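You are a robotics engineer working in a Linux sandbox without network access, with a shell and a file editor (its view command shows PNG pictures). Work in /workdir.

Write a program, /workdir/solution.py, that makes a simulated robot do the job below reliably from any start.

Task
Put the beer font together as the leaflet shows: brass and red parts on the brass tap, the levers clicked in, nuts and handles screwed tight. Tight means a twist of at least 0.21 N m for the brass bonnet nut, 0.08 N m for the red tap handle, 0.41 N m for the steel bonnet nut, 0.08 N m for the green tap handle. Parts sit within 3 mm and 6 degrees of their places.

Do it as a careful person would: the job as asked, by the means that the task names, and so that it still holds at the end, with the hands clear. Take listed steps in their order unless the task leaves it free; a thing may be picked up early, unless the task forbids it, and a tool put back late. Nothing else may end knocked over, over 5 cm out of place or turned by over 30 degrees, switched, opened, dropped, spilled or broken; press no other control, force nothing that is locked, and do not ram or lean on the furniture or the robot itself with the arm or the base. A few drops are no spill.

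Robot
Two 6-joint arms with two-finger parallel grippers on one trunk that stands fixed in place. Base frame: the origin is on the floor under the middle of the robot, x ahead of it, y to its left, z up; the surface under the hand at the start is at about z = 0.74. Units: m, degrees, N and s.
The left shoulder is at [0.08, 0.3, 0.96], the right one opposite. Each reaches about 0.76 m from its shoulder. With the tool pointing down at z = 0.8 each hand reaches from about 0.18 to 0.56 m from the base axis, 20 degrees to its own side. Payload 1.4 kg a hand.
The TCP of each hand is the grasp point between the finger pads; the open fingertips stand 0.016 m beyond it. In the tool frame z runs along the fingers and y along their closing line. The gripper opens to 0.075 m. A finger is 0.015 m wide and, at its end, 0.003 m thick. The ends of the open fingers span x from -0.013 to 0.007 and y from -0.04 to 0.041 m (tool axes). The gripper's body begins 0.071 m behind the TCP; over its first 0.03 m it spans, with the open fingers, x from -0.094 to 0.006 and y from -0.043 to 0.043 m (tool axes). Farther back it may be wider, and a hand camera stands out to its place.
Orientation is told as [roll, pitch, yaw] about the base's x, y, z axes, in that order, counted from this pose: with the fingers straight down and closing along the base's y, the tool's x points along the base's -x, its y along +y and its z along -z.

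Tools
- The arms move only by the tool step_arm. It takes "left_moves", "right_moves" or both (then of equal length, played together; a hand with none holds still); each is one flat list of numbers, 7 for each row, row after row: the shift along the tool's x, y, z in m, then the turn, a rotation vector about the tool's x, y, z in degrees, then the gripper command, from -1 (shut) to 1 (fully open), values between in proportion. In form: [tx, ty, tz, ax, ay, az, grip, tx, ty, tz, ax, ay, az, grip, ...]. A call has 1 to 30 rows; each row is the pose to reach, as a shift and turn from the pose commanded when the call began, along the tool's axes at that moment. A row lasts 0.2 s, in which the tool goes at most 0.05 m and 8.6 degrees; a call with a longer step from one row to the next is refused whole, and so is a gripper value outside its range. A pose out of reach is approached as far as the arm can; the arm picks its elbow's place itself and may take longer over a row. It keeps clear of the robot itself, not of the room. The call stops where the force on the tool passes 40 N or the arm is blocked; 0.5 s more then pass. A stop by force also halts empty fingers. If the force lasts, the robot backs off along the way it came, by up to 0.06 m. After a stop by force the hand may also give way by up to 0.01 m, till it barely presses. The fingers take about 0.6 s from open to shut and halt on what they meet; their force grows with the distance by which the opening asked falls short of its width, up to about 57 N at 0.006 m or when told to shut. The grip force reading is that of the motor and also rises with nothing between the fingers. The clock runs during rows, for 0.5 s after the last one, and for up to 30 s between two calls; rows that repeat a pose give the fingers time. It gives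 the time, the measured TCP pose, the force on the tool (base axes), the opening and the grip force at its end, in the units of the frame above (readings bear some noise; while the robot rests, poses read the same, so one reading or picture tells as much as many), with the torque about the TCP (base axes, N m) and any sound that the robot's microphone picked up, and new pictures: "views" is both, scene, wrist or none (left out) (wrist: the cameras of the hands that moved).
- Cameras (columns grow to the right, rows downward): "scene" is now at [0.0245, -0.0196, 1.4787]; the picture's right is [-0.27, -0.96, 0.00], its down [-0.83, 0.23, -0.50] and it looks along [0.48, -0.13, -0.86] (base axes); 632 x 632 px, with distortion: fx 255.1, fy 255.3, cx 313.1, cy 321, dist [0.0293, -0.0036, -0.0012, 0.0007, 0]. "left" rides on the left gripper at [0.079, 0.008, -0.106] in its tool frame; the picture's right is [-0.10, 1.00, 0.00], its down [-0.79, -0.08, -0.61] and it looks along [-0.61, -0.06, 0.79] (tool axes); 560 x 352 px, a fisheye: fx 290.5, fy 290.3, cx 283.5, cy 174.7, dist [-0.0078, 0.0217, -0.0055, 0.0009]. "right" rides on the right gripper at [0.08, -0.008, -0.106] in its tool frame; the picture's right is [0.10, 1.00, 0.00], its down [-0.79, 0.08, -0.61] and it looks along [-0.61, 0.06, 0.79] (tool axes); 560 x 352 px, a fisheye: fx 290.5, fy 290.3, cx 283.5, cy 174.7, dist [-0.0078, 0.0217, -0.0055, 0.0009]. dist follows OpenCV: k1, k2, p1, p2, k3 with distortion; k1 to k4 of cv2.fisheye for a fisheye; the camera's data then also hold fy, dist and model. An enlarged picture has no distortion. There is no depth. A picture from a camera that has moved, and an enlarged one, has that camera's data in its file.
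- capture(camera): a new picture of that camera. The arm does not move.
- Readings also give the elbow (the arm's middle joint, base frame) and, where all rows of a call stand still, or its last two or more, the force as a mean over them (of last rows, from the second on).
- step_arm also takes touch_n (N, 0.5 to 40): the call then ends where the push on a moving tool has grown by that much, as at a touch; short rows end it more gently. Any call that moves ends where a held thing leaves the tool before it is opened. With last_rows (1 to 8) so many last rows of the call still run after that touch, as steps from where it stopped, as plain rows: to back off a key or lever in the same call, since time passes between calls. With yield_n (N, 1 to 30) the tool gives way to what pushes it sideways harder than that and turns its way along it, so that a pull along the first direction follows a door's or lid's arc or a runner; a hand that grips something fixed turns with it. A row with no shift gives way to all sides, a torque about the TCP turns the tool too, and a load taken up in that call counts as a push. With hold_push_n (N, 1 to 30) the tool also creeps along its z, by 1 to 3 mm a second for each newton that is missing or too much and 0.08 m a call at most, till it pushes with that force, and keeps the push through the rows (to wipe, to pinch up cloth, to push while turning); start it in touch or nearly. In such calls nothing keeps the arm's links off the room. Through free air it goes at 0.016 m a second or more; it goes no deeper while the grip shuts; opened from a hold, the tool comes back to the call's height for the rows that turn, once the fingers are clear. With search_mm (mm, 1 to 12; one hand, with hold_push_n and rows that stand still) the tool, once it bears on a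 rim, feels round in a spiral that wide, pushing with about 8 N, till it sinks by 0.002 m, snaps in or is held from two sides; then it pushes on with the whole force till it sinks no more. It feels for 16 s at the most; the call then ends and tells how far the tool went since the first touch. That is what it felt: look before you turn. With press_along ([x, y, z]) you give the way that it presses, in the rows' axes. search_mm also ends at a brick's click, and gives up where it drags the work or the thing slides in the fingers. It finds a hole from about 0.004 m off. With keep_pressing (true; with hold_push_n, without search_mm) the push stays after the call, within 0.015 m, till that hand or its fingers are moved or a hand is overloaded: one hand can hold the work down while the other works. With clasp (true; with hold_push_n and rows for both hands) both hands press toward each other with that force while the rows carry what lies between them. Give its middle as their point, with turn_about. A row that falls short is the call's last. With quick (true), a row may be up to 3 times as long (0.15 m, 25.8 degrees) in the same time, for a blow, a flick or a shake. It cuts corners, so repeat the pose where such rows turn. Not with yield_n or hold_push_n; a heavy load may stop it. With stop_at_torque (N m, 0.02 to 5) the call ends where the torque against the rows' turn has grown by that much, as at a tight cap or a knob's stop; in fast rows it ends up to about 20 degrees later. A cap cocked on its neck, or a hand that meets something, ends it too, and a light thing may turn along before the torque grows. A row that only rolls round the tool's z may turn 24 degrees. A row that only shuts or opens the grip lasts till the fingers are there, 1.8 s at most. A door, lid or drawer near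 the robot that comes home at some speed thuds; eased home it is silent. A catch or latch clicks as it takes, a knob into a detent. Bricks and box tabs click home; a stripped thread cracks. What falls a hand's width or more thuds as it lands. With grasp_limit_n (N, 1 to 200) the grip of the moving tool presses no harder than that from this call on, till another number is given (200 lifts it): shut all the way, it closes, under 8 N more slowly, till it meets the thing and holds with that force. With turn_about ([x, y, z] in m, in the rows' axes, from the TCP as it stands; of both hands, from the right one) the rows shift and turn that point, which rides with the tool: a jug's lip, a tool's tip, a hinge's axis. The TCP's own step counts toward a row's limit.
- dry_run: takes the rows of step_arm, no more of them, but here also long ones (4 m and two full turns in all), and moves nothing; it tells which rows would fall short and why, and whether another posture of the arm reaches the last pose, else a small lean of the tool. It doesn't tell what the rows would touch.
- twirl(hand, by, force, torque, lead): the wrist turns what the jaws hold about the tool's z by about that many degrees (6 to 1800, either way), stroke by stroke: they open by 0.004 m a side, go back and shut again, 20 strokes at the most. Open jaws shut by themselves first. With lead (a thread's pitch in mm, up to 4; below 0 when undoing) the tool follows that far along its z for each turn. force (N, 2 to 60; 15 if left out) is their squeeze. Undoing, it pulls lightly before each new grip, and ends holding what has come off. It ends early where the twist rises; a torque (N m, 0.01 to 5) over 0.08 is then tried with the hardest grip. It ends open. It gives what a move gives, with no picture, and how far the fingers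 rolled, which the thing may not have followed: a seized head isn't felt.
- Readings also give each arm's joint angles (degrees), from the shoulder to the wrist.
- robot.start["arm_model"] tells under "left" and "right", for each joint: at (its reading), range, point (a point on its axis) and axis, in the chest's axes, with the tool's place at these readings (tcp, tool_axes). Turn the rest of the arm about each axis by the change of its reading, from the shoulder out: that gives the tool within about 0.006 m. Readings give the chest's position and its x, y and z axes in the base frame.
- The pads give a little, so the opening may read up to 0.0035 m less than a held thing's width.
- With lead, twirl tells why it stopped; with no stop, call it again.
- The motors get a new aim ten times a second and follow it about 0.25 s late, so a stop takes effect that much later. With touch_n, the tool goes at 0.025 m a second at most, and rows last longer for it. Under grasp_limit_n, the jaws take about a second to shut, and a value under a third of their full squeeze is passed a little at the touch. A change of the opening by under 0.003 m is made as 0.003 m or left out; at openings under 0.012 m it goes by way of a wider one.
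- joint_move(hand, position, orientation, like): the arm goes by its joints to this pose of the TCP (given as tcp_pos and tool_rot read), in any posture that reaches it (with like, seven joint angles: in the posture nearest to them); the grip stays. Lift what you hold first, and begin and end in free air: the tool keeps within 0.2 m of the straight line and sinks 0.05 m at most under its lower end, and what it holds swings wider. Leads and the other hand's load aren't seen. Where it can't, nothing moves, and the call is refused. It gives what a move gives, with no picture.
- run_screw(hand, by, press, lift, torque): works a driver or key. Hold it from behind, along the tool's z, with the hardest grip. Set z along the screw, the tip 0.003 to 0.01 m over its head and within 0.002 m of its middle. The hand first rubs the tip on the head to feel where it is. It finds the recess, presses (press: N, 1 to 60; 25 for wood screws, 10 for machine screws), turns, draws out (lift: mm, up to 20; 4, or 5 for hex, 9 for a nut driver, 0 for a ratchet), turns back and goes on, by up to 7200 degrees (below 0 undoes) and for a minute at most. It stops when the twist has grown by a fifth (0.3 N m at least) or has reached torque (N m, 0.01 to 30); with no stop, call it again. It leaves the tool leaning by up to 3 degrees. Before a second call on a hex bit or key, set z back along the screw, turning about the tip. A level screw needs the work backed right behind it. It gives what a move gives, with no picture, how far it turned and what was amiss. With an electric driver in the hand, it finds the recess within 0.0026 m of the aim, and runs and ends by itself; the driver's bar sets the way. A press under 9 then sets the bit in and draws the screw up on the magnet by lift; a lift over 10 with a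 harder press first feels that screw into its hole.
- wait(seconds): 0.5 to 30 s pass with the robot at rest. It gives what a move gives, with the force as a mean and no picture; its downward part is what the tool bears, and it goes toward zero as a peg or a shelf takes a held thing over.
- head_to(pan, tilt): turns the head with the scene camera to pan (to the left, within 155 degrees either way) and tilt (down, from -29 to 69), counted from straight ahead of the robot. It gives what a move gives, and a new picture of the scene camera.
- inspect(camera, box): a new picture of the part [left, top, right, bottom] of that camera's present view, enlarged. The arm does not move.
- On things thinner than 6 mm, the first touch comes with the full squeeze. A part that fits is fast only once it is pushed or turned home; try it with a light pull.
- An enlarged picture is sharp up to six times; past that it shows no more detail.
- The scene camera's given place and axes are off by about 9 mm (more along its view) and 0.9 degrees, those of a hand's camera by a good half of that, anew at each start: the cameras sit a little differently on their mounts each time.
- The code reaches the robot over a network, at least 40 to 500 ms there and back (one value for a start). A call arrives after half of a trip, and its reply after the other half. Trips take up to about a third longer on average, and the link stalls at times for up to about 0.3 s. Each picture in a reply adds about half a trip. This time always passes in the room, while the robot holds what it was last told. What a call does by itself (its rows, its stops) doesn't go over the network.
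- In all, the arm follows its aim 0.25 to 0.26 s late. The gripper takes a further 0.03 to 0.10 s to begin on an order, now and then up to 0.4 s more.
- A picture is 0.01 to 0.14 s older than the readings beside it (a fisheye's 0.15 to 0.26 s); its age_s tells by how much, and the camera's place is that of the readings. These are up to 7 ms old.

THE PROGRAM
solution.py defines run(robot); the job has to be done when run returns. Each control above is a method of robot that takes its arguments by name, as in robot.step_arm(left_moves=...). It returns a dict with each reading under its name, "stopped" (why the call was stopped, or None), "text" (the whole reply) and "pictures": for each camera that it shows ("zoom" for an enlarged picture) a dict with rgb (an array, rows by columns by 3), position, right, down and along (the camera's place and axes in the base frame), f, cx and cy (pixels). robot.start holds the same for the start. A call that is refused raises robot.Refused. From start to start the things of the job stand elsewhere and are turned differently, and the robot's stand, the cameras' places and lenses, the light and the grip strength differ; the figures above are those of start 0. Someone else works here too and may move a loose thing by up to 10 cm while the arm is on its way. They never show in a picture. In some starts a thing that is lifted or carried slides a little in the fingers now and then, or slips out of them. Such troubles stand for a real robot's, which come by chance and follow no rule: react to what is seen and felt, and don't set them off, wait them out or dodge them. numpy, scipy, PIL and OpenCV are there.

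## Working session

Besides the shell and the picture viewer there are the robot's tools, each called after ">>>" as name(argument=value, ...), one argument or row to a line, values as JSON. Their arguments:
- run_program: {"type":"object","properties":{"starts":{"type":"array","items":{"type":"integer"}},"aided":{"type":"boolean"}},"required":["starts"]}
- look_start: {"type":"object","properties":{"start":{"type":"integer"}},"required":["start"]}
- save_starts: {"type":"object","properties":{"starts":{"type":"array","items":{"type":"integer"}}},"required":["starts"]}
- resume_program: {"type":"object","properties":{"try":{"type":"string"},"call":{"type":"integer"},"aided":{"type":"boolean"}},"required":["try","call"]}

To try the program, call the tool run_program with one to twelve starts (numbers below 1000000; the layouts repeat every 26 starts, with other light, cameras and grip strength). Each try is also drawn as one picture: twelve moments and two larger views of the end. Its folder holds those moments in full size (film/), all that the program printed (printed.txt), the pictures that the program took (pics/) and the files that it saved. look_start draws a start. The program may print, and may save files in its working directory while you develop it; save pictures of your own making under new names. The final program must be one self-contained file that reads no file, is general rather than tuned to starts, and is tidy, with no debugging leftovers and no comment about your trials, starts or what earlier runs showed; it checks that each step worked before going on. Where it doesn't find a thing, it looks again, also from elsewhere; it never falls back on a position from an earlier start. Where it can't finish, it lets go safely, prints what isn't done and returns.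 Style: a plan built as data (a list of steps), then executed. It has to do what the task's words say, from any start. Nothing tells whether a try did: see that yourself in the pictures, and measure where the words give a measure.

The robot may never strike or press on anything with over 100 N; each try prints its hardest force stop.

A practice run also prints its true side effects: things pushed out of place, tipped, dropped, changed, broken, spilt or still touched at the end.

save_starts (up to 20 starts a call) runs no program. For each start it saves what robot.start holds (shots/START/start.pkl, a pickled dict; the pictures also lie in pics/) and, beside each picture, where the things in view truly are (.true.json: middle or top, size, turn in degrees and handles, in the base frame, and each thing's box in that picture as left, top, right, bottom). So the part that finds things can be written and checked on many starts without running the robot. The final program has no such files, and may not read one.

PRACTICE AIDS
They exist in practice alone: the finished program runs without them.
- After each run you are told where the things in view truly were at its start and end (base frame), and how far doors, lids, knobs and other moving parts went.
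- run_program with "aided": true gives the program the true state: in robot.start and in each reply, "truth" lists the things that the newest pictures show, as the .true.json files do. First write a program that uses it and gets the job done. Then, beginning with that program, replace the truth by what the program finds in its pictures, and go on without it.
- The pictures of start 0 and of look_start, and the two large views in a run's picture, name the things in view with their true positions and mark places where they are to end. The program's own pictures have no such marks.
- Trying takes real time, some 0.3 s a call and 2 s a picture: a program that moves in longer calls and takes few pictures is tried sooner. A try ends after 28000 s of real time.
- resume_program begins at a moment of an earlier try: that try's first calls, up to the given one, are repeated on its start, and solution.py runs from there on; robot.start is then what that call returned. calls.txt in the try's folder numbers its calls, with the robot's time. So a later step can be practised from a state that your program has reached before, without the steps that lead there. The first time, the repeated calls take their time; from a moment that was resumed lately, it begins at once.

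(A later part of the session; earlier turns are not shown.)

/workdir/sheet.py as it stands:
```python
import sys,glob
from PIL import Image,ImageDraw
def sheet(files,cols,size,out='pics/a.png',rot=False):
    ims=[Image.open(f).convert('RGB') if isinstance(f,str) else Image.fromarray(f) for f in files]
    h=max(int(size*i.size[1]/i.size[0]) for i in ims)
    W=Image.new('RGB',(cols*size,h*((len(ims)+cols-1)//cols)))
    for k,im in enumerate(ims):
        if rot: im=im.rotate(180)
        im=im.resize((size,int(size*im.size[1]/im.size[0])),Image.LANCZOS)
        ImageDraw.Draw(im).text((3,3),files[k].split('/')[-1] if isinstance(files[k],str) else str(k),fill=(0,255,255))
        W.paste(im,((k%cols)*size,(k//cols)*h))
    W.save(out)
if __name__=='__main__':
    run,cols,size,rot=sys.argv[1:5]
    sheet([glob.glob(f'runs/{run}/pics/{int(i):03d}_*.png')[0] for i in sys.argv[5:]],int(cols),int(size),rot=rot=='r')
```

View /workdir/pics/a.png

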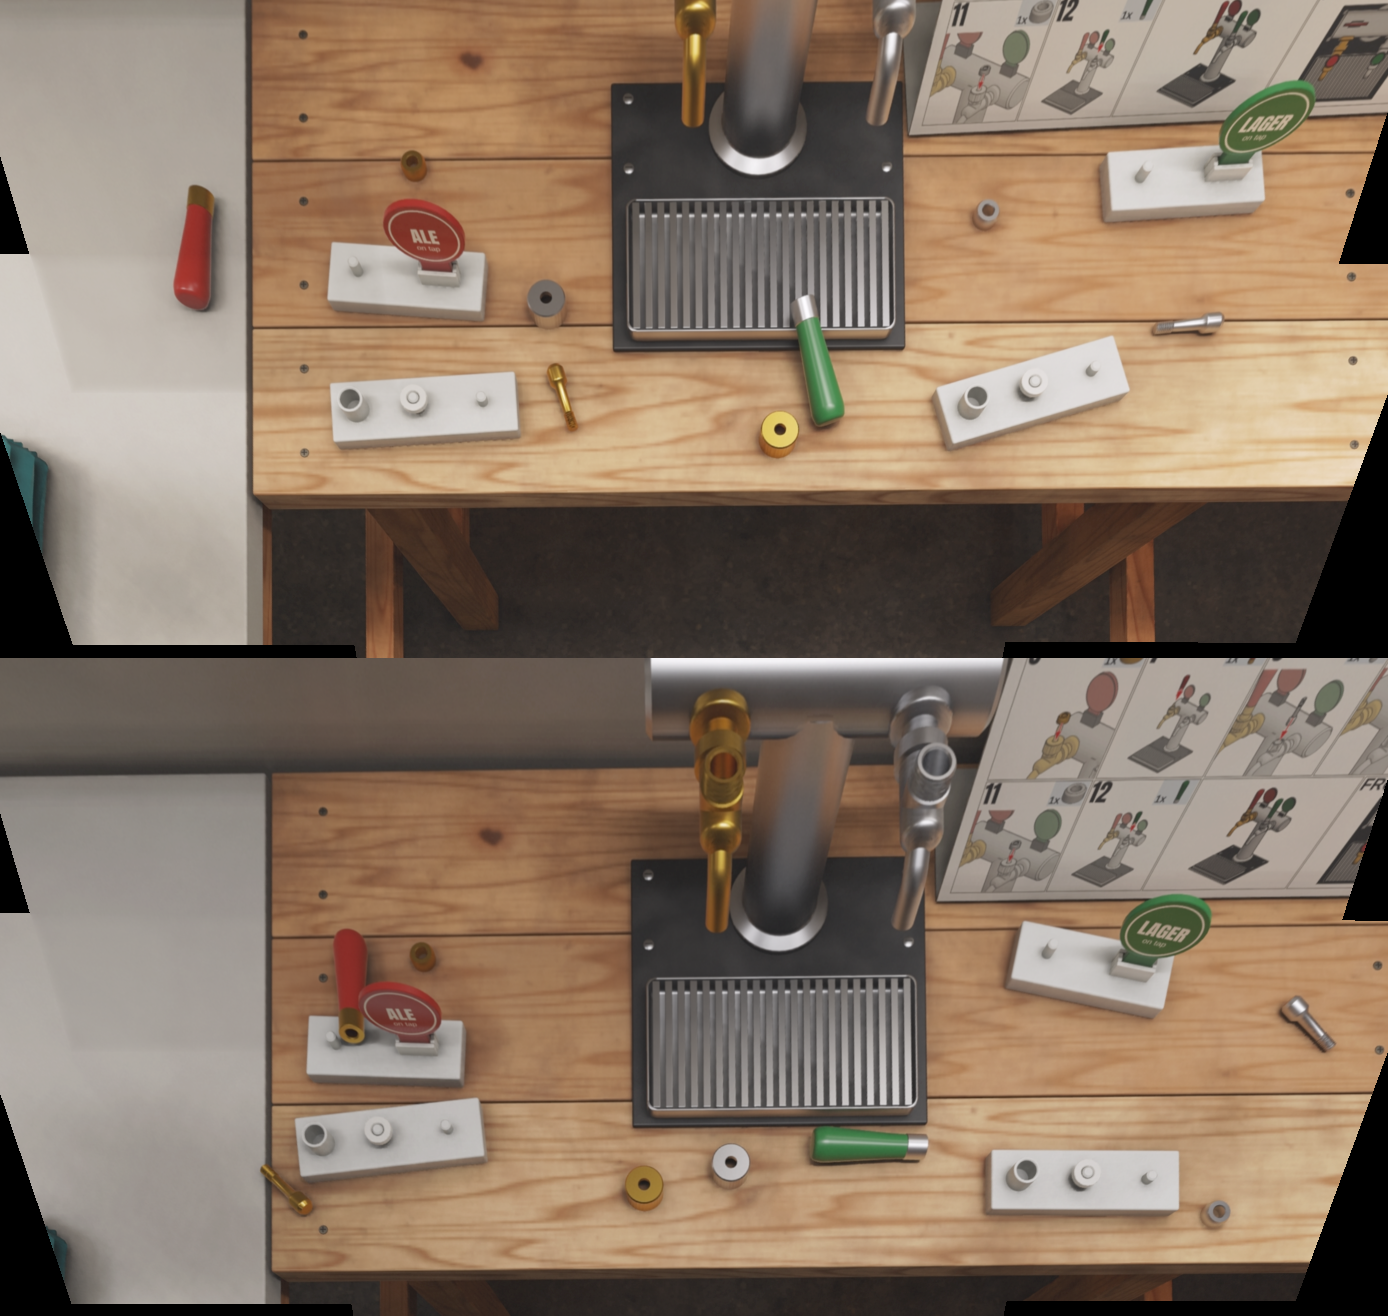

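```bash
cd /workdir && ls -la . src && wc -l src/* dev.py off.py && cat mk.sh
```

```text
.:
total 10116
drwxr-xr-x  8 agent agent    4096 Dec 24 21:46 .
drwxr-xr-x 22 root  root     4096 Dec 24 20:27 ..
-rw-r--r--  1 agent agent 9589300 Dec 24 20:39 cal0.pkl
-rw-r--r--  1 agent agent    3107 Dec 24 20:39 cal0.py
-rw-r--r--  1 agent agent     537 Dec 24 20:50 cal008.pkl
-rw-r--r--  1 agent agent    2875 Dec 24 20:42 cal1.py
-rw-r--r--  1 agent agent   90944 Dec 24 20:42 cal1_1.pkl
-rw-r--r--  1 agent agent   86600 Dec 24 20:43 cal1_2.pkl
-rw-r--r--  1 agent agent   91122 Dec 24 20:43 cal1_3.pkl
-rw-r--r--  1 agent agent   77417 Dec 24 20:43 cal1_4.pkl
-rw-r--r--  1 agent agent   86646 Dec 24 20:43 cal1_5.pkl
-rw-r--r--  1 agent agent   90673 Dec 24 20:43 cal1_6.pkl
-rw-r--r--  1 agent agent    1833 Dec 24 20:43 cal2.py
drwxr-xr-x  2 agent agent    4096 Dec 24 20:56 cals
-rw-r--r--  1 agent agent    8996 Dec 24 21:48 dev.py
-rw-r--r--  1 agent agent    2880 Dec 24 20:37 devlib.py
-rw-r--r--  1 agent agent    1056 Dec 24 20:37 e1.py
-rw-r--r--  1 agent agent    1063 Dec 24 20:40 e2.py
-rw-r--r--  1 agent agent    2526 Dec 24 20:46 e3.py
-rw-r--r--  1 agent agent    1070 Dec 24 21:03 e4.py
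-rw-r--r--  1 agent agent     505 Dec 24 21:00 e5.py
-rw-r--r--  1 agent agent    1422 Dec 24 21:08 e6.py
-rw-r--r--  1 agent agent     720 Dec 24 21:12 e7.py
-rw-r--r--  1 agent agent     470 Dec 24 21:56 e8.py
-rw-r--r--  1 agent agent    1566 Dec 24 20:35 geo.py
-rw-r--r--  1 agent agent    2076 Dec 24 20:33 kin.py
-rwxr-xr-x  1 agent agent      55 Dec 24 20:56 mk.sh
-rw-r--r--  1 agent agent    3937 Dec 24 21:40 off.py
-rw-r--r--  1 agent agent     954 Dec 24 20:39 ortho.py
drwxr-xr-x  2 agent agent    4096 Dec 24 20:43 pics
drwxr-xr-x 43 agent agent    4096 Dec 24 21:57 runs
-rw-r--r--  1 agent agent     825 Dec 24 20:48 sheet.py
drwxr-xr-x 18 agent agent    4096 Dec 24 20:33 shots
-rw-r--r--  1 agent agent   51429 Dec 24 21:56 solution.py
drwxr-xr-x  2 agent agent    4096 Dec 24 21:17 src
drwxr-xr-x  3 agent agent    4096 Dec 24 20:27 start0
-rw-r--r--  1 agent agent     667 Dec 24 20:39 t1.py
-rw-r--r--  1 agent agent     184 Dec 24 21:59 t10.py
-rw-r--r--  1 agent agent     631 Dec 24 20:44 t2.py
-rw-r--r--  1 agent agent     566 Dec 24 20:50 t3.py
-rw-r--r--  1 agent agent    1229 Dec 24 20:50 t4.py
-rw-r--r--  1 agent agent     739 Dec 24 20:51 t5.py
-rw-r--r--  1 agent agent    2383 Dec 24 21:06 t6.py
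-rw-r--r--  1 agent agent     219 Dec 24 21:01 t7.py
-rw-r--r--  1 agent agent     806 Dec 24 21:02 t8.py
-rw-r--r--  1 agent agent     734 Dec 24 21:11 t9.py
-rw-r--r--  1 agent agent    1338 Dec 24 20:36 truecam.py
-rw-r--r--  1 agent agent    3545 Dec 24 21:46 tune.py

src:
total 64
drwxr-xr-x 2 agent agent  4096 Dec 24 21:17 .
drwxr-xr-x 8 agent agent  4096 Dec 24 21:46 ..
-rw-r--r-- 1 agent agent 10370 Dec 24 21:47 a_core.py
-rw-r--r-- 1 agent agent  8296 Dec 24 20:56 b_calib.py
-rw-r--r-- 1 agent agent 13699 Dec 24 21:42 c_motion.py
-rw-r--r-- 1 agent agent  8292 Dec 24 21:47 d_vision.py
-rw-r--r-- 1 agent agent  1306 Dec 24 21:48 e_models.py
  244 src/a_core.py
  157 src/b_calib.py
  290 src/c_motion.py
  149 src/d_vision.py
   20 src/e_models.py
  124 dev.py
   64 off.py
 1048 total
#!/bin/bash
cat src/[a-x]_*.py dev.py $1 > solution.py
```

```bash
cd /workdir && cat src/a_core.py src/b_calib.py
```

```text
"""Assemble a two-tap beer font with two arms.

The robot maps the bench with its head camera, calibrates both arms against that map, and then works
through PLAN. Lengths are in metres and angles in radians unless a name says otherwise. A pose is a
4 x 4 matrix in the base frame.
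"""
import itertools
from dataclasses import dataclass, field

import cv2
import numpy as np
from scipy import ndimage
from scipy.optimize import least_squares
from scipy.spatial import ConvexHull
from scipy.spatial.distance import cdist
from scipy.spatial.transform import Rotation

MM = 0.001
DEG = np.pi / 180
TABLE = 0.74
UP = np.array([0.0, 0.0, 1.0])
TOOL_DOWN = np.diag([-1.0, 1.0, -1.0])
FULL_GAP = 0.075


class Trouble(Exception):
    """A step did not work out."""


# ---------------------------------------------------------------------------------------------- geometry

def unit(v):
    v = np.asarray(v, float)
    return v / np.maximum(np.linalg.norm(v, axis=-1, keepdims=True), 1e-12)


def wrap(angle):
    return (angle + np.pi) % (2 * np.pi) - np.pi


def rotation(vector):
    return Rotation.from_rotvec(np.array(vector, float)).as_matrix()


def rotation_vector(matrix):
    return Rotation.from_matrix(matrix).as_rotvec()


def about(axis, angle):
    """Rotation matrices about the coordinate axis 0, 1 or 2, for any array of angles."""
    angle = np.asarray(angle, float)
    i, j = (axis + 1) % 3, (axis + 2) % 3
    out = np.zeros(angle.shape + (3, 3))
    out[..., axis, axis] = 1
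    out[..., i, i] = out[..., j, j] = np.cos(angle)
    out[..., j, i] = np.sin(angle)
    out[..., i, j] = -np.sin(angle)
    return out


def pose(position=(0, 0, 0), axes=np.eye(3)):
    position, axes = np.asarray(position, float), np.asarray(axes, float)
    out = np.zeros(np.broadcast_shapes(position.shape[:-1], axes.shape[:-2]) + (4, 4))
    out[..., :3, :3], out[..., :3, 3], out[..., 3, 3] = axes, position, 1
    return out


def small_pose(six):
    return pose(six[:3], rotation(six[3:]))


def inverse(frame):
    back = np.swapaxes(frame[..., :3, :3], -1, -2)
    return pose(-np.einsum('...ij,...j->...i', back, frame[..., :3, 3]), back)


def apply(frame, points):
    """Points (n x 3, or one) carried by one pose or by each of many."""
    points = np.asarray(points, float)
    if points.ndim == 1:
        return frame[..., :3, :3] @ points + frame[..., :3, 3]
    return points @ np.swapaxes(frame[..., :3, :3], -1, -2) + frame[..., None, :3, 3]


def shifted(frame, shift):
    return pose(frame[..., :3, 3] + shift, frame[..., :3, :3])


def turned(frame, centre, matrix):
    return pose(centre + np.einsum('...ij,...j->...i', matrix, frame[..., :3, 3] - centre), matrix @ frame[..., :3, :3])


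def along(position, axis):
    """A pose whose z axis is the given one."""
    axis = unit(axis)
    side = unit(np.cross(UP if abs(axis[2]) < 0.7 else [1, 0, 0], axis))
    return pose(position, np.array([np.cross(side, axis), side, axis]).T)


def tool_axes(heading, lean):
    """The fingers lean from straight down toward the heading; they close along a level line."""
    return about(2, heading) @ about(1, -np.asarray(lean)) @ TOOL_DOWN


def line(start, end, step=0.02, turn=6 * DEG):
    """Evenly spaced poses after start, up to end."""
    shift, spin = end[:3, 3] - start[:3, 3], rotation_vector(end[:3, :3] @ start[:3, :3].T)
    count = int(max(1, np.ceil(np.linalg.norm(shift) / step), np.ceil(np.linalg.norm(spin) / turn)))
    share = np.arange(1, count + 1)[:, None] / count
    return pose(start[:3, 3] + share * shift, rotation(share * spin) @ start[:3, :3])


class Arm:
    """Closed-form kinematics: a turning base, three parallel pitch joints and a two-joint wrist."""
    JOINTS = [0, 1, 3, 4, 5, 6]
    HOME = np.radians([0, 0, 90, 90, 90, 0])

    def __init__(self, start, side):
        model = start['arm_model'][side]
        at = np.radians(model['at'])[self.JOINTS]
        axes = unit(np.array(model['axis'])[self.JOINTS])
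        points = np.array(model['point'])[self.JOINTS] + np.round(start['chest position'], 3)
        self.limits = np.radians(model['range'])[self.JOINTS]
        frame, home_points, home_axes = np.eye(4), [], []
        for point, axis, change in zip(points, axes, self.HOME - at):
            home_points.append(apply(frame, point))
            home_axes.append(frame[:3, :3] @ axis)
            frame = frame @ turned(np.eye(4), point, rotation(axis * change))
        base, shoulder, elbow, knuckle, side_joint, roll_joint = home_points
        wrist = np.array([roll_joint[0], base[1], side_joint[2]])
        flat = np.array([1, 0, 1])
        self.signs = np.sign([home_axes[0][2], home_axes[4][0], home_axes[5][2]])
        self.base = base
        self.links = [(b - a) * flat for a, b in zip((base, shoulder, elbow, knuckle), (shoulder, elbow, knuckle, wrist))]
        self.reach = TOOL_DOWN.T @ ((apply(frame, np.array(model['tcp']) + np.round(start['chest position'], 3)) - wrist) * flat)

    def chain(self, q):
        """The poses of the four links, at shoulder, elbow, knuckle and wrist, and the pose of the tool."""
        d = np.asarray(q) - self.HOME
        yaw = about(2, self.signs[0] * d[..., 0])
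        pitch, place, links = 0 * d[..., 0], self.base, []
        for k, link in enumerate(self.links):
            pitch = pitch + (d[..., k] if k else 0)
            axes = yaw @ about(1, pitch)
            place = place + axes @ link
            links.append(pose(place, axes))
        axes = axes @ about(0, self.signs[1] * d[..., 4]) @ about(2, self.signs[2] * d[..., 5]) @ TOOL_DOWN
        return links, pose(place + axes @ self.reach, axes)

    def forward(self, q):
        return self.chain(q)[1]

    def jacobian(self, q):
        """How the tool shifts and turns with each joint, for each of some postures."""
        here, there = self.forward(q)[:, None], self.forward(q[:, None] + 1e-5 * np.eye(6))
        spin = (there @ inverse(here))[..., [2, 0, 1], [1, 2, 0]]
        return np.swapaxes(np.concatenate([(there - here)[..., :3, 3], spin], -1), 1, 2) / 1e-5

    def solve(self, tool):
        """Joint angles for tool poses; NaN where the arm is too short."""
        wrist = apply(tool, -self.reach) - self.base
        yaw = np.arctan2(wrist[..., 1], wrist[..., 0])
        m = about(2, -yaw) @ tool[..., :3, :3] @ TOOL_DOWN
        pitch = np.arctan2(m[..., 0, 2], m[..., 2, 2])
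        side = np.arcsin(np.clip(-m[..., 1, 2], -1, 1))
        roll = np.arctan2(m[..., 1, 0], m[..., 1, 1])
        first, upper, fore, last = (link[2] + 1j * link[0] for link in self.links)
        span = wrist[..., 2] + 1j * np.hypot(wrist[..., 0], wrist[..., 1]) - first - last * np.exp(1j * pitch)
        cosine = (abs(span) ** 2 - abs(upper) ** 2 - abs(fore) ** 2) / (2 * abs(upper) * abs(fore))
        elbow = np.arccos(np.where(abs(cosine) <= 1, cosine, np.nan)) - np.angle(fore / upper)
        with np.errstate(invalid='ignore'):
            shoulder = np.angle(span / (upper + fore * np.exp(1j * elbow)))
        return self.HOME + np.stack([self.signs[0] * yaw, shoulder, elbow, pitch - shoulder - elbow,
                                     self.signs[1] * side, self.signs[2] * roll], -1)

    def slack(self, q):
        """The least angle left to a joint's limit or to a stretched elbow; negative where out of reach."""
        low = self.limits[:, 0].copy()
        low[2] = 22 * DEG
        return np.nan_to_num(np.minimum(q - low, self.limits[:, 1] - q).min(-1), nan=-1)


class View:
    """A picture with its lens and its camera's pose (x right, y down, z along the view)."""

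    def __init__(self, picture):
        self.rgb = np.ascontiguousarray(picture['rgb'])
        self.told = pose(picture['position'], Rotation.from_matrix(
            np.array([picture['right'], picture['down'], picture['along']]).T).as_matrix())
        self.frame = self.told
        self.focal = np.array([picture['f'], picture.get('fy', picture['f'])], float)
        self.centre = np.array([picture['cx'], picture['cy']], float)
        self.model = picture.get('model')
        self.dist = np.array(picture.get('dist', ()), float)
        self.fields, self.screens = {}, []

    @property
    def position(self):
        return self.frame[:3, 3]

    @property
    def size(self):
        return np.array(self.rgb.shape[1::-1])

    def project(self, points, frame=None):
        frame = self.frame if frame is None else frame
        local = (points - frame[:3, 3]) @ frame[:3, :3]
        flat = local[..., :2] / np.maximum(local[..., 2:], 1e-4)
        r2 = (flat ** 2).sum(-1, keepdims=True)
        if self.model == 'fisheye':
            angle = np.arctan(np.sqrt(r2 + 1e-12))
            flat = flat * angle * np.polyval(np.r_[self.dist[::-1], 1], angle ** 2) / np.sqrt(r2 + 1e-12)
        elif self.model:
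            k1, k2, p1, p2, k3 = self.dist
            x, y, r2 = flat[..., :1], flat[..., 1:], np.minimum(r2, 4)
            flat = flat * np.polyval([k3, k2, k1, 1], r2) + np.concatenate(
                [2 * p1 * x * y + p2 * (r2 + 2 * x * x), 2 * p2 * x * y + p1 * (r2 + 2 * y * y)], -1)
        return flat * self.focal + self.centre

    def rays(self, pixels):
        pixels = np.asarray(pixels, float)
        flat = (pixels - self.centre) / self.focal
        if self.model:
            undistort = cv2.fisheye.undistortPoints if self.model == 'fisheye' else cv2.undistortPoints
            flat = undistort(flat.reshape(-1, 1, 2), np.eye(3), self.dist).reshape(pixels.shape)
        return unit(np.concatenate([flat, np.ones_like(flat[..., :1])], -1) @ self.frame[:3, :3].T)

    def on_level(self, pixels, height):
        return at_height(self.position, self.rays(pixels), height)

    def inside(self, pixels, margin=0):
        return ((pixels >= margin) & (pixels <= self.size - 1 - margin)).all(-1)


def at_height(origin, rays, height):
    return origin + rays * (height - origin[2]) / rays[..., 2:]


def sample(image, pixels):
    """Bilinear samples of an image at an array of pixel places."""
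    flat = np.clip(pixels, -1e4, 1e4).reshape(-1, 2).astype(np.float32)
    padded = np.resize(flat, (-(-len(flat) // 1024), 1024, 2))
    out = cv2.remap(image, padded, None, cv2.INTER_LINEAR, borderMode=cv2.BORDER_REPLICATE)
    return out.reshape((-1,) + image.shape[2:])[:len(flat)].reshape(pixels.shape[:-1] + image.shape[2:])


# ---------------------------------------------------------------------------------------------- calibration

CAMERA_SLACK = np.array([2.5 * MM, 2.5 * MM, 5 * MM, 0.35 * DEG, 0.35 * DEG, 0.35 * DEG])
HEAD_SLACK = 1.8 * CAMERA_SLACK
JOINT_SLACK = 3 * DEG
GEAR_PLAY = np.radians([0.15, 0.08, 0.08, 0.12, 0.15, 0.2])
FINGERTIP = np.array([6.0, 1.2, 16.0]) * MM


class BenchMap:
    """The head camera's pictures laid flat on a level plane: x grows upward, y to the left."""

    def __init__(self, views, low, high, step, height=TABLE):
        self.views, self.high, self.step, self.height = views, np.asarray(high, float), step, height
        rows, columns = ((self.high - low) / step).astype(int)
        self.points = self.place(np.stack(np.meshgrid(np.arange(columns), np.arange(rows)), -1))
        total, weight = np.zeros((rows, columns, 3), np.float32), np.zeros((rows, columns), np.float32)
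        for view in views:
            pixels = view.project(self.points).astype(np.float32)
            share = np.clip(np.minimum(pixels, view.size - 1 - pixels).min(-1), 0, 20).astype(np.float32) * (view.focal[0] / 1000) ** 4
            total += cv2.remap(cv2.GaussianBlur(view.rgb, (0, 0), max(0.3, 0.6 * step * view.focal[0])), pixels, None, cv2.INTER_LINEAR) * share[..., None]
            weight += share
        self.seen = weight > 0
        self.rgb = (total / np.maximum(weight, 1e-6)[..., None]).astype(np.float32)

    def place(self, pixels):
        flat = self.high - self.step * np.asarray(pixels)[..., ::-1]
        return np.concatenate([flat, np.full_like(flat[..., :1], self.height)], -1)

    def pixel(self, points):
        return ((self.high - np.asarray(points)[..., :2]) / self.step)[..., ::-1]


def grain(rgb):
    grey = np.log(rgb.astype(np.float32).mean(-1) + 10)
    return cv2.GaussianBlur(grey, (0, 0), 1.0) - cv2.GaussianBlur(grey, (0, 0), 6)


def looks_like_wood(rgb):
    red, green, blue = np.moveaxis(rgb.astype(np.float32) + 1, -1, 0)
    return (red > 45) & (red > 1.25 * blue) & (green > 0.45 * red) & (green < red)


def match_grain(bench, view, radius, frame):
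    """Pixels of a hand camera's picture and the places on the bench map that show the same wood."""
    offset = bench.points - frame[:3, 3]
    near = (offset @ frame[:3, 2] > 0.03) & (np.linalg.norm(offset, axis=-1) < 0.5)
    pixels = np.full(near.shape + (2,), -10, np.float32)
    pixels[near] = view.project(bench.points[near], frame)
    flat = cv2.remap(view.rgb, pixels, None, cv2.INTER_LINEAR)
    half, pitch = (24, 16) if radius > 10 else (16, 14)
    clean = cv2.blur(looks_like_wood(flat).astype(np.float32), (2 * half + 9, 2 * half + 9)) > 0.96
    mine, theirs = grain(flat), cv2.copyMakeBorder(grain(bench.rgb), *[radius] * 4, cv2.BORDER_CONSTANT)
    seen, places = [], []
    for row, column in half + pitch * np.argwhere(clean[half:-half:pitch, half:-half:pitch]):
        score = cv2.matchTemplate(theirs[row - half:row + half + 2 * radius + 1, column - half:column + half + 2 * radius + 1],
                                  mine[row - half:row + half + 1, column - half:column + half + 1], cv2.TM_CCOEFF_NORMED)
        _, best, _, (i, j) = cv2.minMaxLoc(score)
        if best > 0.55 and 0 < i < 2 * radius and 0 < j < 2 * radius:
            seen.append(pixels[row, column])
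            places.append([column - radius + i + summit(score[j, i - 1:i + 2]), row - radius + j + summit(score[j - 1:j + 2, i])])
    return np.reshape(seen, (-1, 2)), bench.place(np.reshape(places, (-1, 2)))


def summit(three):
    """Where the parabola through three evenly spaced values peaks, counted from the middle one."""
    before, middle, after = np.moveaxis(three, -1, 0)
    return np.clip(0.5 * (before - after) / np.minimum(before + after - 2 * middle, -1e-9), -0.5, 0.5)


def sight_bench(bench, view):
    """Matches between a hand camera's picture and the bench map that agree on one camera pose, or None."""
    change, slack = np.zeros(6), np.array([0.02] * 3 + [0.08] * 3)
    for radius, scales in ((36, (12, 4)), (9, (1.5,)), (4, (0.7,))):
        seen, places = match_grain(bench, view, radius, view.frame @ small_pose(change))
        if len(seen) < 15:
            return None
        for scale in scales:
            fit = least_squares(lambda x: np.r_[(view.project(places, view.frame @ small_pose(x)) - seen).ravel(), x / slack],
                                change, loss='cauchy', f_scale=scale, x_scale=slack)
            change = fit.x
    good = np.flatnonzero(np.linalg.norm(fit.fun[:-6].reshape(-1, 2), axis=1) < 1.0)
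    if len(good) < max(30, 0.5 * len(seen)):
        return None
    good = good[np.linspace(0, len(good) - 1, min(len(good), 70)).astype(int)]
    head = bench.views[0].frame
    return seen[good], unit(places[good] - head[:3, 3]) @ head[:3, :3]


def fingertips(gap):
    return FINGERTIP * np.array([[1, 1, 1], [1, -1, 1]]) + np.array([[0, gap / 2, 0], [0, -gap / 2, 0]])


def sight_fingertips(views, tool, gap):
    """The pixels of both fingertips, from pictures that differ only in what lies behind them."""
    view = views[-1]
    light = cv2.GaussianBlur(np.max([v.rgb.astype(np.float32).mean(-1) for v in views], 0), (0, 0), 0.8)
    pixels = np.stack(np.meshgrid(*map(np.arange, view.size)), -1)
    found = []
    for tip in fingertips(gap):
        guess, root = view.project(apply(tool, [tip, tip - [0, 0, 0.02]]))
        way, scale = unit(guess - root), view.focal[0] / 0.14
        window = np.linalg.norm(pixels - guess, axis=-1) < 0.016 * scale
        dark, bright = np.percentile(light[window], [4, 60])
        labels, count = ndimage.label(window & (light < (dark + bright) / 2))
        if not count or bright < 1.5 * dark:
            return None
        finger = pixels[labels == 1 + np.argmax(np.bincount(labels.ravel())[1:])]
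        length = finger @ way
        end = finger[length > length.max() - 1.0 * MM * scale]
        if np.ptp(end @ [way[1], -way[0]]) > 4 * MM * scale:
            return None
        found.append(end.mean(0) + way * (length.max() - (end @ way).mean()))
    return np.array(found)


class Calibration:
    """What is wrong in the readings: the joints' zeros and the seats of the three cameras."""

    def __init__(self, arms):
        self.arms = arms
        self.head = np.zeros(6)
        self.zeros = {side: np.zeros(6) for side in arms}
        self.seats = {side: np.zeros(6) for side in arms}
        self.bench_sights, self.finger_sights = [], []

    def error(self, side, q):
        """By how much the joints stand off their readings."""
        return self.zeros[side]

    def correction(self, side, q, extra=0):
        """The pose that takes what rides on the hand from where it is read to where it is."""
        arm = self.arms[side]
        return arm.forward(q + self.error(side, q) + extra) @ inverse(arm.forward(q))

    def fit(self, head_told):
        """Adjust all to the sights so far; returns the root mean square miss in pixels."""
        sides = list(self.arms)
        slack = np.concatenate([HEAD_SLACK] + [np.r_[[JOINT_SLACK] * 6, CAMERA_SLACK]] * 2 + [GEAR_PLAY] * len(self.bench_sights))

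        def misses(x):
            self.head, *rest = (x * slack).reshape(-1, 6)
            self.zeros, self.seats = dict(zip(sides, rest[0:4:2])), dict(zip(sides, rest[1:4:2]))
            head, out = head_told @ small_pose(self.head), []
            for (side, q, view, seen, rays), play in zip(self.bench_sights, rest[4:]):
                frame = self.correction(side, q, play) @ view.told @ small_pose(self.seats[side])
                out.append((view.project(at_height(head[:3, 3], rays @ head[:3, :3].T, TABLE), frame) - seen).ravel() / 0.6)
            for side, view, tips, seen in self.finger_sights:
                out.append((view.project(tips, view.told @ small_pose(self.seats[side])) - seen).ravel() / 1.0)
            return np.concatenate(out + [x])

        start = np.concatenate([self.head] + [np.r_[self.zeros[s], self.seats[s]] for s in sides] + [np.zeros(6 * len(self.bench_sights))])
        left = misses(least_squares(misses, start / slack, loss='soft_l1', f_scale=2, ftol=1e-4).x)
        self.plays = left[-len(slack):][30:].reshape(-1, 6) * GEAR_PLAY
        return 0.6 * np.sqrt(np.mean(left[:-len(slack)] ** 2))
```

```bash
cd /workdir && cat src/c_motion.py
```

```text
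# ---------------------------------------------------------------------------------------------- motion

STIFFNESS = np.array([200, 300, 350, 14, 14, 20])
FAR = 0.03


@dataclass
class Solid:
    """A box with rounded edges; with two zero sides it is a rod."""
    frame: np.ndarray
    half: np.ndarray
    radius: float = 0.0

    def __post_init__(self):
        self.extent = abs(self.frame[:3, :3]) @ self.half + self.radius

    def distance(self, points):
        over = abs((points - self.frame[:3, 3]) @ self.frame[:3, :3]) - self.half
        return np.linalg.norm(np.maximum(over, 0), axis=-1) + np.minimum(over.max(-1), 0) - self.radius


def block(frame, low, high, radius=0.0):
    """A solid between two corners, given in millimetres in a frame."""
    low, high = np.multiply(low, MM), np.multiply(high, MM)
    return Solid(frame @ pose((low + high) / 2), np.maximum((high - low) / 2 - radius * MM, 0), radius * MM)


def rod(frame, start, end, radius):
    start, end = np.multiply(start, MM), np.multiply(end, MM)
    return Solid(frame @ along((start + end) / 2, end - start), np.array([0, 0, np.linalg.norm(end - start) / 2]), radius * MM)


FINGER = ((16, -5, 2), (10, -12, 4), (3, -18, 6), (-5, -25, 8), (-14, -34, 11), (-25, -45, 17), (-38, -62, 25), (-50, -99, 36), (-67, -99, 36))


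def finger(gap, way, cuts=FINGER):
    """Points in millimetres on one finger, from cuts across it: z, the x of its slanted edge, and its thickness."""
    return [(x, way * (gap / MM / 2 + y), z, 0) for z, back, thick in cuts for x in np.linspace(7, back, 2 + int(-back / 14)) for y in (0, thick)]


def finger_balls(gap):
    return np.array(finger(gap, 1) + finger(gap, -1)) * MM


# Rows of x, y, z and radius, with a margin, in the axes of the tool and of the arm's links.
HAND_BALLS = MM * np.array([(x, y, -80, 18) for x in (-88, -58, -28, -4) for y in (-34, -12, 12, 34)]
                           + [(-44, 0, z, 38) for z in (-110, -140, -175)] + [(-88, 0, -110, 22)]
                           + [(x, 0, -124, 14) for x in (0, 20, 40, 60)] + [(85, y, -120, 21) for y in (-9, 9)])
LINK_BALLS = {1: MM * np.array([(0, 0, z, 48) for z in range(-240, 1, 48)]),
              2: MM * np.array([(x, 0, 0, 44) for x in range(-240, 1, 40)]),
              3: MM * np.array([(50, 0, 0, 42), (72, 0, 0, 49), (20, 0, 45, 34)])}


def screen(balls, margin=0.7 * MM):
    """The faces of the convex hull around some balls, as something that blocks a camera's view."""
    points = balls[:, None, :3] + (balls[:, None, 3:] + margin) * unit(list(itertools.product((-1, 1), repeat=3))) * 1.3
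    return ConvexHull(points.reshape(-1, 3)).equations


def screened(screens, points, eye):
    blocked = np.zeros(len(points), bool)
    for faces in screens:
        there, here = points @ faces[:, :3].T + faces[:, 3], faces[:, :3] @ eye + faces[:, 3]
        share = there / (there - here + 1e-12)
        entry, leave = np.where(there > here, share, 0).max(1), np.where(there < here, share, 1).min(1)
        blocked |= (np.maximum(entry, 0) < np.minimum(leave, 1)) & (here > 0).any()
    return blocked


def least_distance(frames, balls, solids):
    """How far some balls that ride on a frame stay from all solids and above the bench, for each of many frames."""
    points = apply(frames, balls[:, :3])
    least = np.minimum(FAR, 4 * (points[..., 2] - balls[:, 3] - TABLE).min(-1) + 8 * MM)
    low, high = (points - balls[:, 3:]).min(-2) - FAR, (points + balls[:, 3:]).max(-2) + FAR
    for solid in solids:
        near = ((solid.frame[:3, 3] + solid.extent > low) & (solid.frame[:3, 3] - solid.extent < high)).all(-1)
        if near.any():
            least[near] = np.minimum(least[near], (solid.distance(points[near]) - balls[:, 3]).min(-1))
    return least


class Link:
    """The robot's controls, with the newest of each reading kept."""

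    def __init__(self, robot):
        self.robot = robot
        self.readings = dict(robot.start)

    def call(self, control, **arguments):
        reply = getattr(self.robot, control)(**arguments)
        self.readings.update(reply)
        return reply


class Hand:
    """One arm with its gripper and camera. Poses given and returned are true ones, not the motors' readings."""

    def __init__(self, link, side, calibration):
        self.link, self.side, self.calibration = link, side, calibration
        self.arm = calibration.arms[side]
        self.grip, self.aim = 1.0, self.read
        self.lens = View(link.readings['pictures'][side])
        self.mount = inverse(self.read) @ self.lens.told

    def reading(self, name):
        return np.array(self.link.readings[f'{self.side}_{name}'], float)

    @property
    def q(self):
        return np.radians(self.reading('joint angles'))[Arm.JOINTS]

    @property
    def read(self):
        return pose(self.reading('tcp_pos'), Rotation.from_euler('xyz', self.reading('tool_rot'), degrees=True).as_matrix() @ TOOL_DOWN)

    @property
    def tool(self):
        return self.calibration.correction(self.side, self.q) @ self.read

    @property
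    def gap(self):
        return float(self.reading('finger_gap'))

    def joints(self, tools):
        """The motors' angles that bring the tool to these poses."""
        q = self.arm.solve(tools)
        return q - self.calibration.error(self.side, q)

    def tools(self, q):
        return self.arm.forward(q + self.calibration.error(self.side, q))

    def slack(self, tools):
        return self.arm.slack(self.joints(tools))

    def clearance(self, tools, gap, solids, load=None):
        """How far fingers, hand, arm and load stay from the solids, and the hand from its own arm, at each pose."""
        links = self.arm.chain(np.nan_to_num(self.arm.solve(tools)))[0]
        riders = [(tools, finger_balls(gap)), (tools, HAND_BALLS), (links[2], LINK_BALLS[2]), (links[3], LINK_BALLS[3])]
        least = [least_distance(*rider, solids) for rider in riders + ([] if load is None else [(tools, load)])]
        own = rod(np.eye(4), (0, 0, -330), (0, 0, -60), 50).distance(apply(inverse(links[1]) @ tools, HAND_BALLS[:, :3]))
        return np.min(least + [(own - HAND_BALLS[:, 3]).min(-1)], 0)

    def solids(self):
        """This arm as something for the other one to keep clear of."""
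        links, tool = self.arm.chain(self.arm.solve(self.tool))
        return [rod(links[1], (0, 0, -330), (0, 0, 0), 60), rod(links[2], (-245, 0, 0), (0, 0, 0), 55),
                rod(links[3], (0, 0, 0), (75, 0, 0), 55), block(tool, (-110, -65, -210), (110, 65, 25))]

    def follow(self, tools, push=None, **options):
        """Aim at the poses in turn, a row each. A push (force and torque, for all or for each) is
        made by aiming as far beyond the pose as the soft joints will give."""
        q = self.joints(np.reshape(tools, (-1, 4, 4)))
        if np.isnan(q).any():
            raise Trouble('a pose is out of reach')
        if push is not None:
            q = q + np.einsum('nij,ni->nj', self.arm.jacobian(q), np.broadcast_to(push, q.shape)) / STIFFNESS
        return self.send(self.arm.forward(q), **options)

    def send(self, aims, **options):
        """Pass through aims that are given in the motors' own terms; returns the last reply."""
        aims = np.concatenate([line(a, b, 0.045, 8.2 * DEG) for a, b in zip([self.aim, *aims], aims)])
        for first in range(0, len(aims), 30):
            steps = inverse(self.aim) @ aims[first:first + 30]
            rows = np.c_[steps[:, :3, 3], np.degrees(rotation_vector(steps[:, :3, :3])), np.full(len(steps), self.grip)]
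            reply = self.link.call('step_arm', **{f'{self.side}_moves': rows.ravel().tolist()}, **options)
            self.aim = self.read if reply['stopped'] else aims[first:first + 30][-1]
            if reply['stopped']:
                break
        return reply

    def reset_aim(self):
        """Rows count from the last aim, so set that to a known pose: the one that is read now."""
        self.aim = self.read
        self.link.call('joint_move', hand=self.side, position=self.reading('tcp_pos').tolist(),
                       orientation=self.reading('tool_rot').tolist(), like=self.reading('joint angles').tolist())

    def move(self, goal, step=0.02, **options):
        return self.follow(line(self.tool, goal, step), **options)

    def nudge(self, goal, step=0.02, **options):
        """Move the aim by as much as the tool is off a goal, which makes up for sag and friction."""
        q = self.arm.solve(self.aim) + self.joints(goal) - self.joints(self.tool)
        if np.isnan(q).any():
            raise Trouble('a pose is out of reach')
        return self.send(line(self.aim, self.arm.forward(q), step), **options)

    def settle(self, goal, within=1 * MM, tries=3):
        for _ in range(tries):
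            miss = inverse(self.tool) @ goal
            if np.linalg.norm(miss[:3, 3]) < within and np.linalg.norm(rotation_vector(miss[:3, :3])) < 1 * DEG:
                break
            if self.nudge(goal)['stopped']:
                raise Trouble('the hand met something')

    def hold_still(self, rows=1, **options):
        return self.link.call('step_arm', **{f'{self.side}_moves': [0, 0, 0, 0, 0, 0, self.grip] * rows}, **options)

    def open(self, gap):
        self.grip = float(np.clip(2 * gap / FULL_GAP - 1, -1, 1))
        self.hold_still(2)

    def squeeze(self, force):
        self.grip = -1.0
        self.hold_still(3, grasp_limit_n=force)

    def route(self, goal, gap, solids, load=None, margin=0.015):
        """Poses along a free way to the goal, found by joining random waypoints to both ends; or None."""
        ends = np.array([self.q, self.joints(goal)])
        room = self.clearance(self.tools(ends), gap, solids, load) - 2 * MM

        def between(a, b):
            return np.linspace(a, b, 2 + int(abs(b - a).sum() / (3 * DEG)))

        def free(a, b):
            q = between(a, b)
            needed = np.minimum(margin, (room + 0.02 * abs(q[:, None] - ends).sum(-1)).min(1))
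            return all((self.clearance(self.tools(q[::k]), gap, solids, load) >= needed[::k]).all() for k in (6, 1))

        random, trees = np.random.default_rng(0), [[[ends[0]]], [[ends[1]]]]
        for attempt in range(400):
            spread = min(attempt, 60) * 0.5 * DEG
            via = ends[0] + random.random() * (ends[1] - ends[0]) + spread * (random.normal(size=6) - [0, 0.8, 0.4, 0, 0, 0])
            if attempt and self.arm.slack(via) < 3 * DEG:
                continue
            nearest = [min(tree, key=lambda way: abs(way[-1] - via).sum()) for tree in trees]
            joined = [free(way[-1], via) for way in nearest]
            if all(joined):
                way = nearest[0] + [via] + nearest[1][::-1]
                return thin_out(self.tool, self.tools(np.concatenate([between(a, b) for a, b in zip(way, way[1:])])))
            for tree, way, ok in zip(trees, nearest, joined):
                if ok:
                    tree.append(way + [via])
        return None

    def look(self, point=None, half=0.05):
        """A picture from the hand's camera: all of its view, or what lies within half of a point."""
        if point is None:
            view = View(self.link.call('capture', camera=self.side)['pictures'][self.side])
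        else:
            box = zoom_box(self.lens, self.camera(self.tool), point, half)
            view = View(self.link.call('inspect', camera=self.side, box=box)['pictures']['zoom'])
        view.frame, view.screens = self.camera(self.tool), self.screens(self.tool)[:5]
        return view

    def screens(self, tool):
        """Fingers, palm, wrist and arm as things that block a camera's view."""
        pieces = [finger(self.gap, way, cuts) for way in (1, -1) for cuts in (FINGER[:6], FINGER[5:])]
        pieces += [[(x, y, z, 0) for x in (-99, 7) for y in (-46, 46) for z in (-67, -92)], [(-44, 0, z, 32) for z in (-110, -190)]]
        pieces = [np.c_[apply(tool, piece[:, :3]), piece[:, 3]] for piece in (np.array(piece) * MM for piece in pieces)]
        joints = np.array([[*link[:3, 3], 0.045] for link in self.arm.chain(self.arm.solve(tool))[0]])
        return [screen(piece) for piece in pieces + [joints[k:k + 2] for k in range(3)]]

    def camera(self, tools):
        return tools @ self.mount @ small_pose(self.calibration.seats[self.side])


class Head:
    """The scene camera, turned to the bench once and left there."""

    def __init__(self, link, calibration):
        self.link, self.calibration = link, calibration
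        self.lens = View(link.call('head_to', pan=0, tilt=60)['pictures']['scene'])

    @property
    def frame(self):
        return self.lens.told @ small_pose(self.calibration.head)

    def look(self, point, half):
        view = View(self.link.call('inspect', camera='scene', box=zoom_box(self.lens, self.frame, point, half))['pictures']['zoom'])
        view.frame = self.frame
        return view


def thin_out(start, tools, step=0.04, turn=8 * DEG):
    """As few of the closely spaced poses as a row's limits allow."""
    kept = [start]
    for tool, following in zip(tools, tools[1:]):
        change = inverse(kept[-1]) @ following
        if np.linalg.norm(change[:3, 3]) > step or np.linalg.norm(rotation_vector(change[:3, :3])) > turn:
            kept.append(tool)
    return np.array(kept[1:] + [tools[-1]])


def zoom_box(lens, frame, point, half):
    middle = lens.project(np.asarray(point, float), frame)
    reach = min(lens.focal[0] * half / np.linalg.norm(point - frame[:3, 3]), lens.size.min() / 2 - 1)
    middle = np.clip(middle, reach, lens.size - 1 - reach)
    return [int(round(v)) for v in (*(middle - reach), *(middle + reach))]
```

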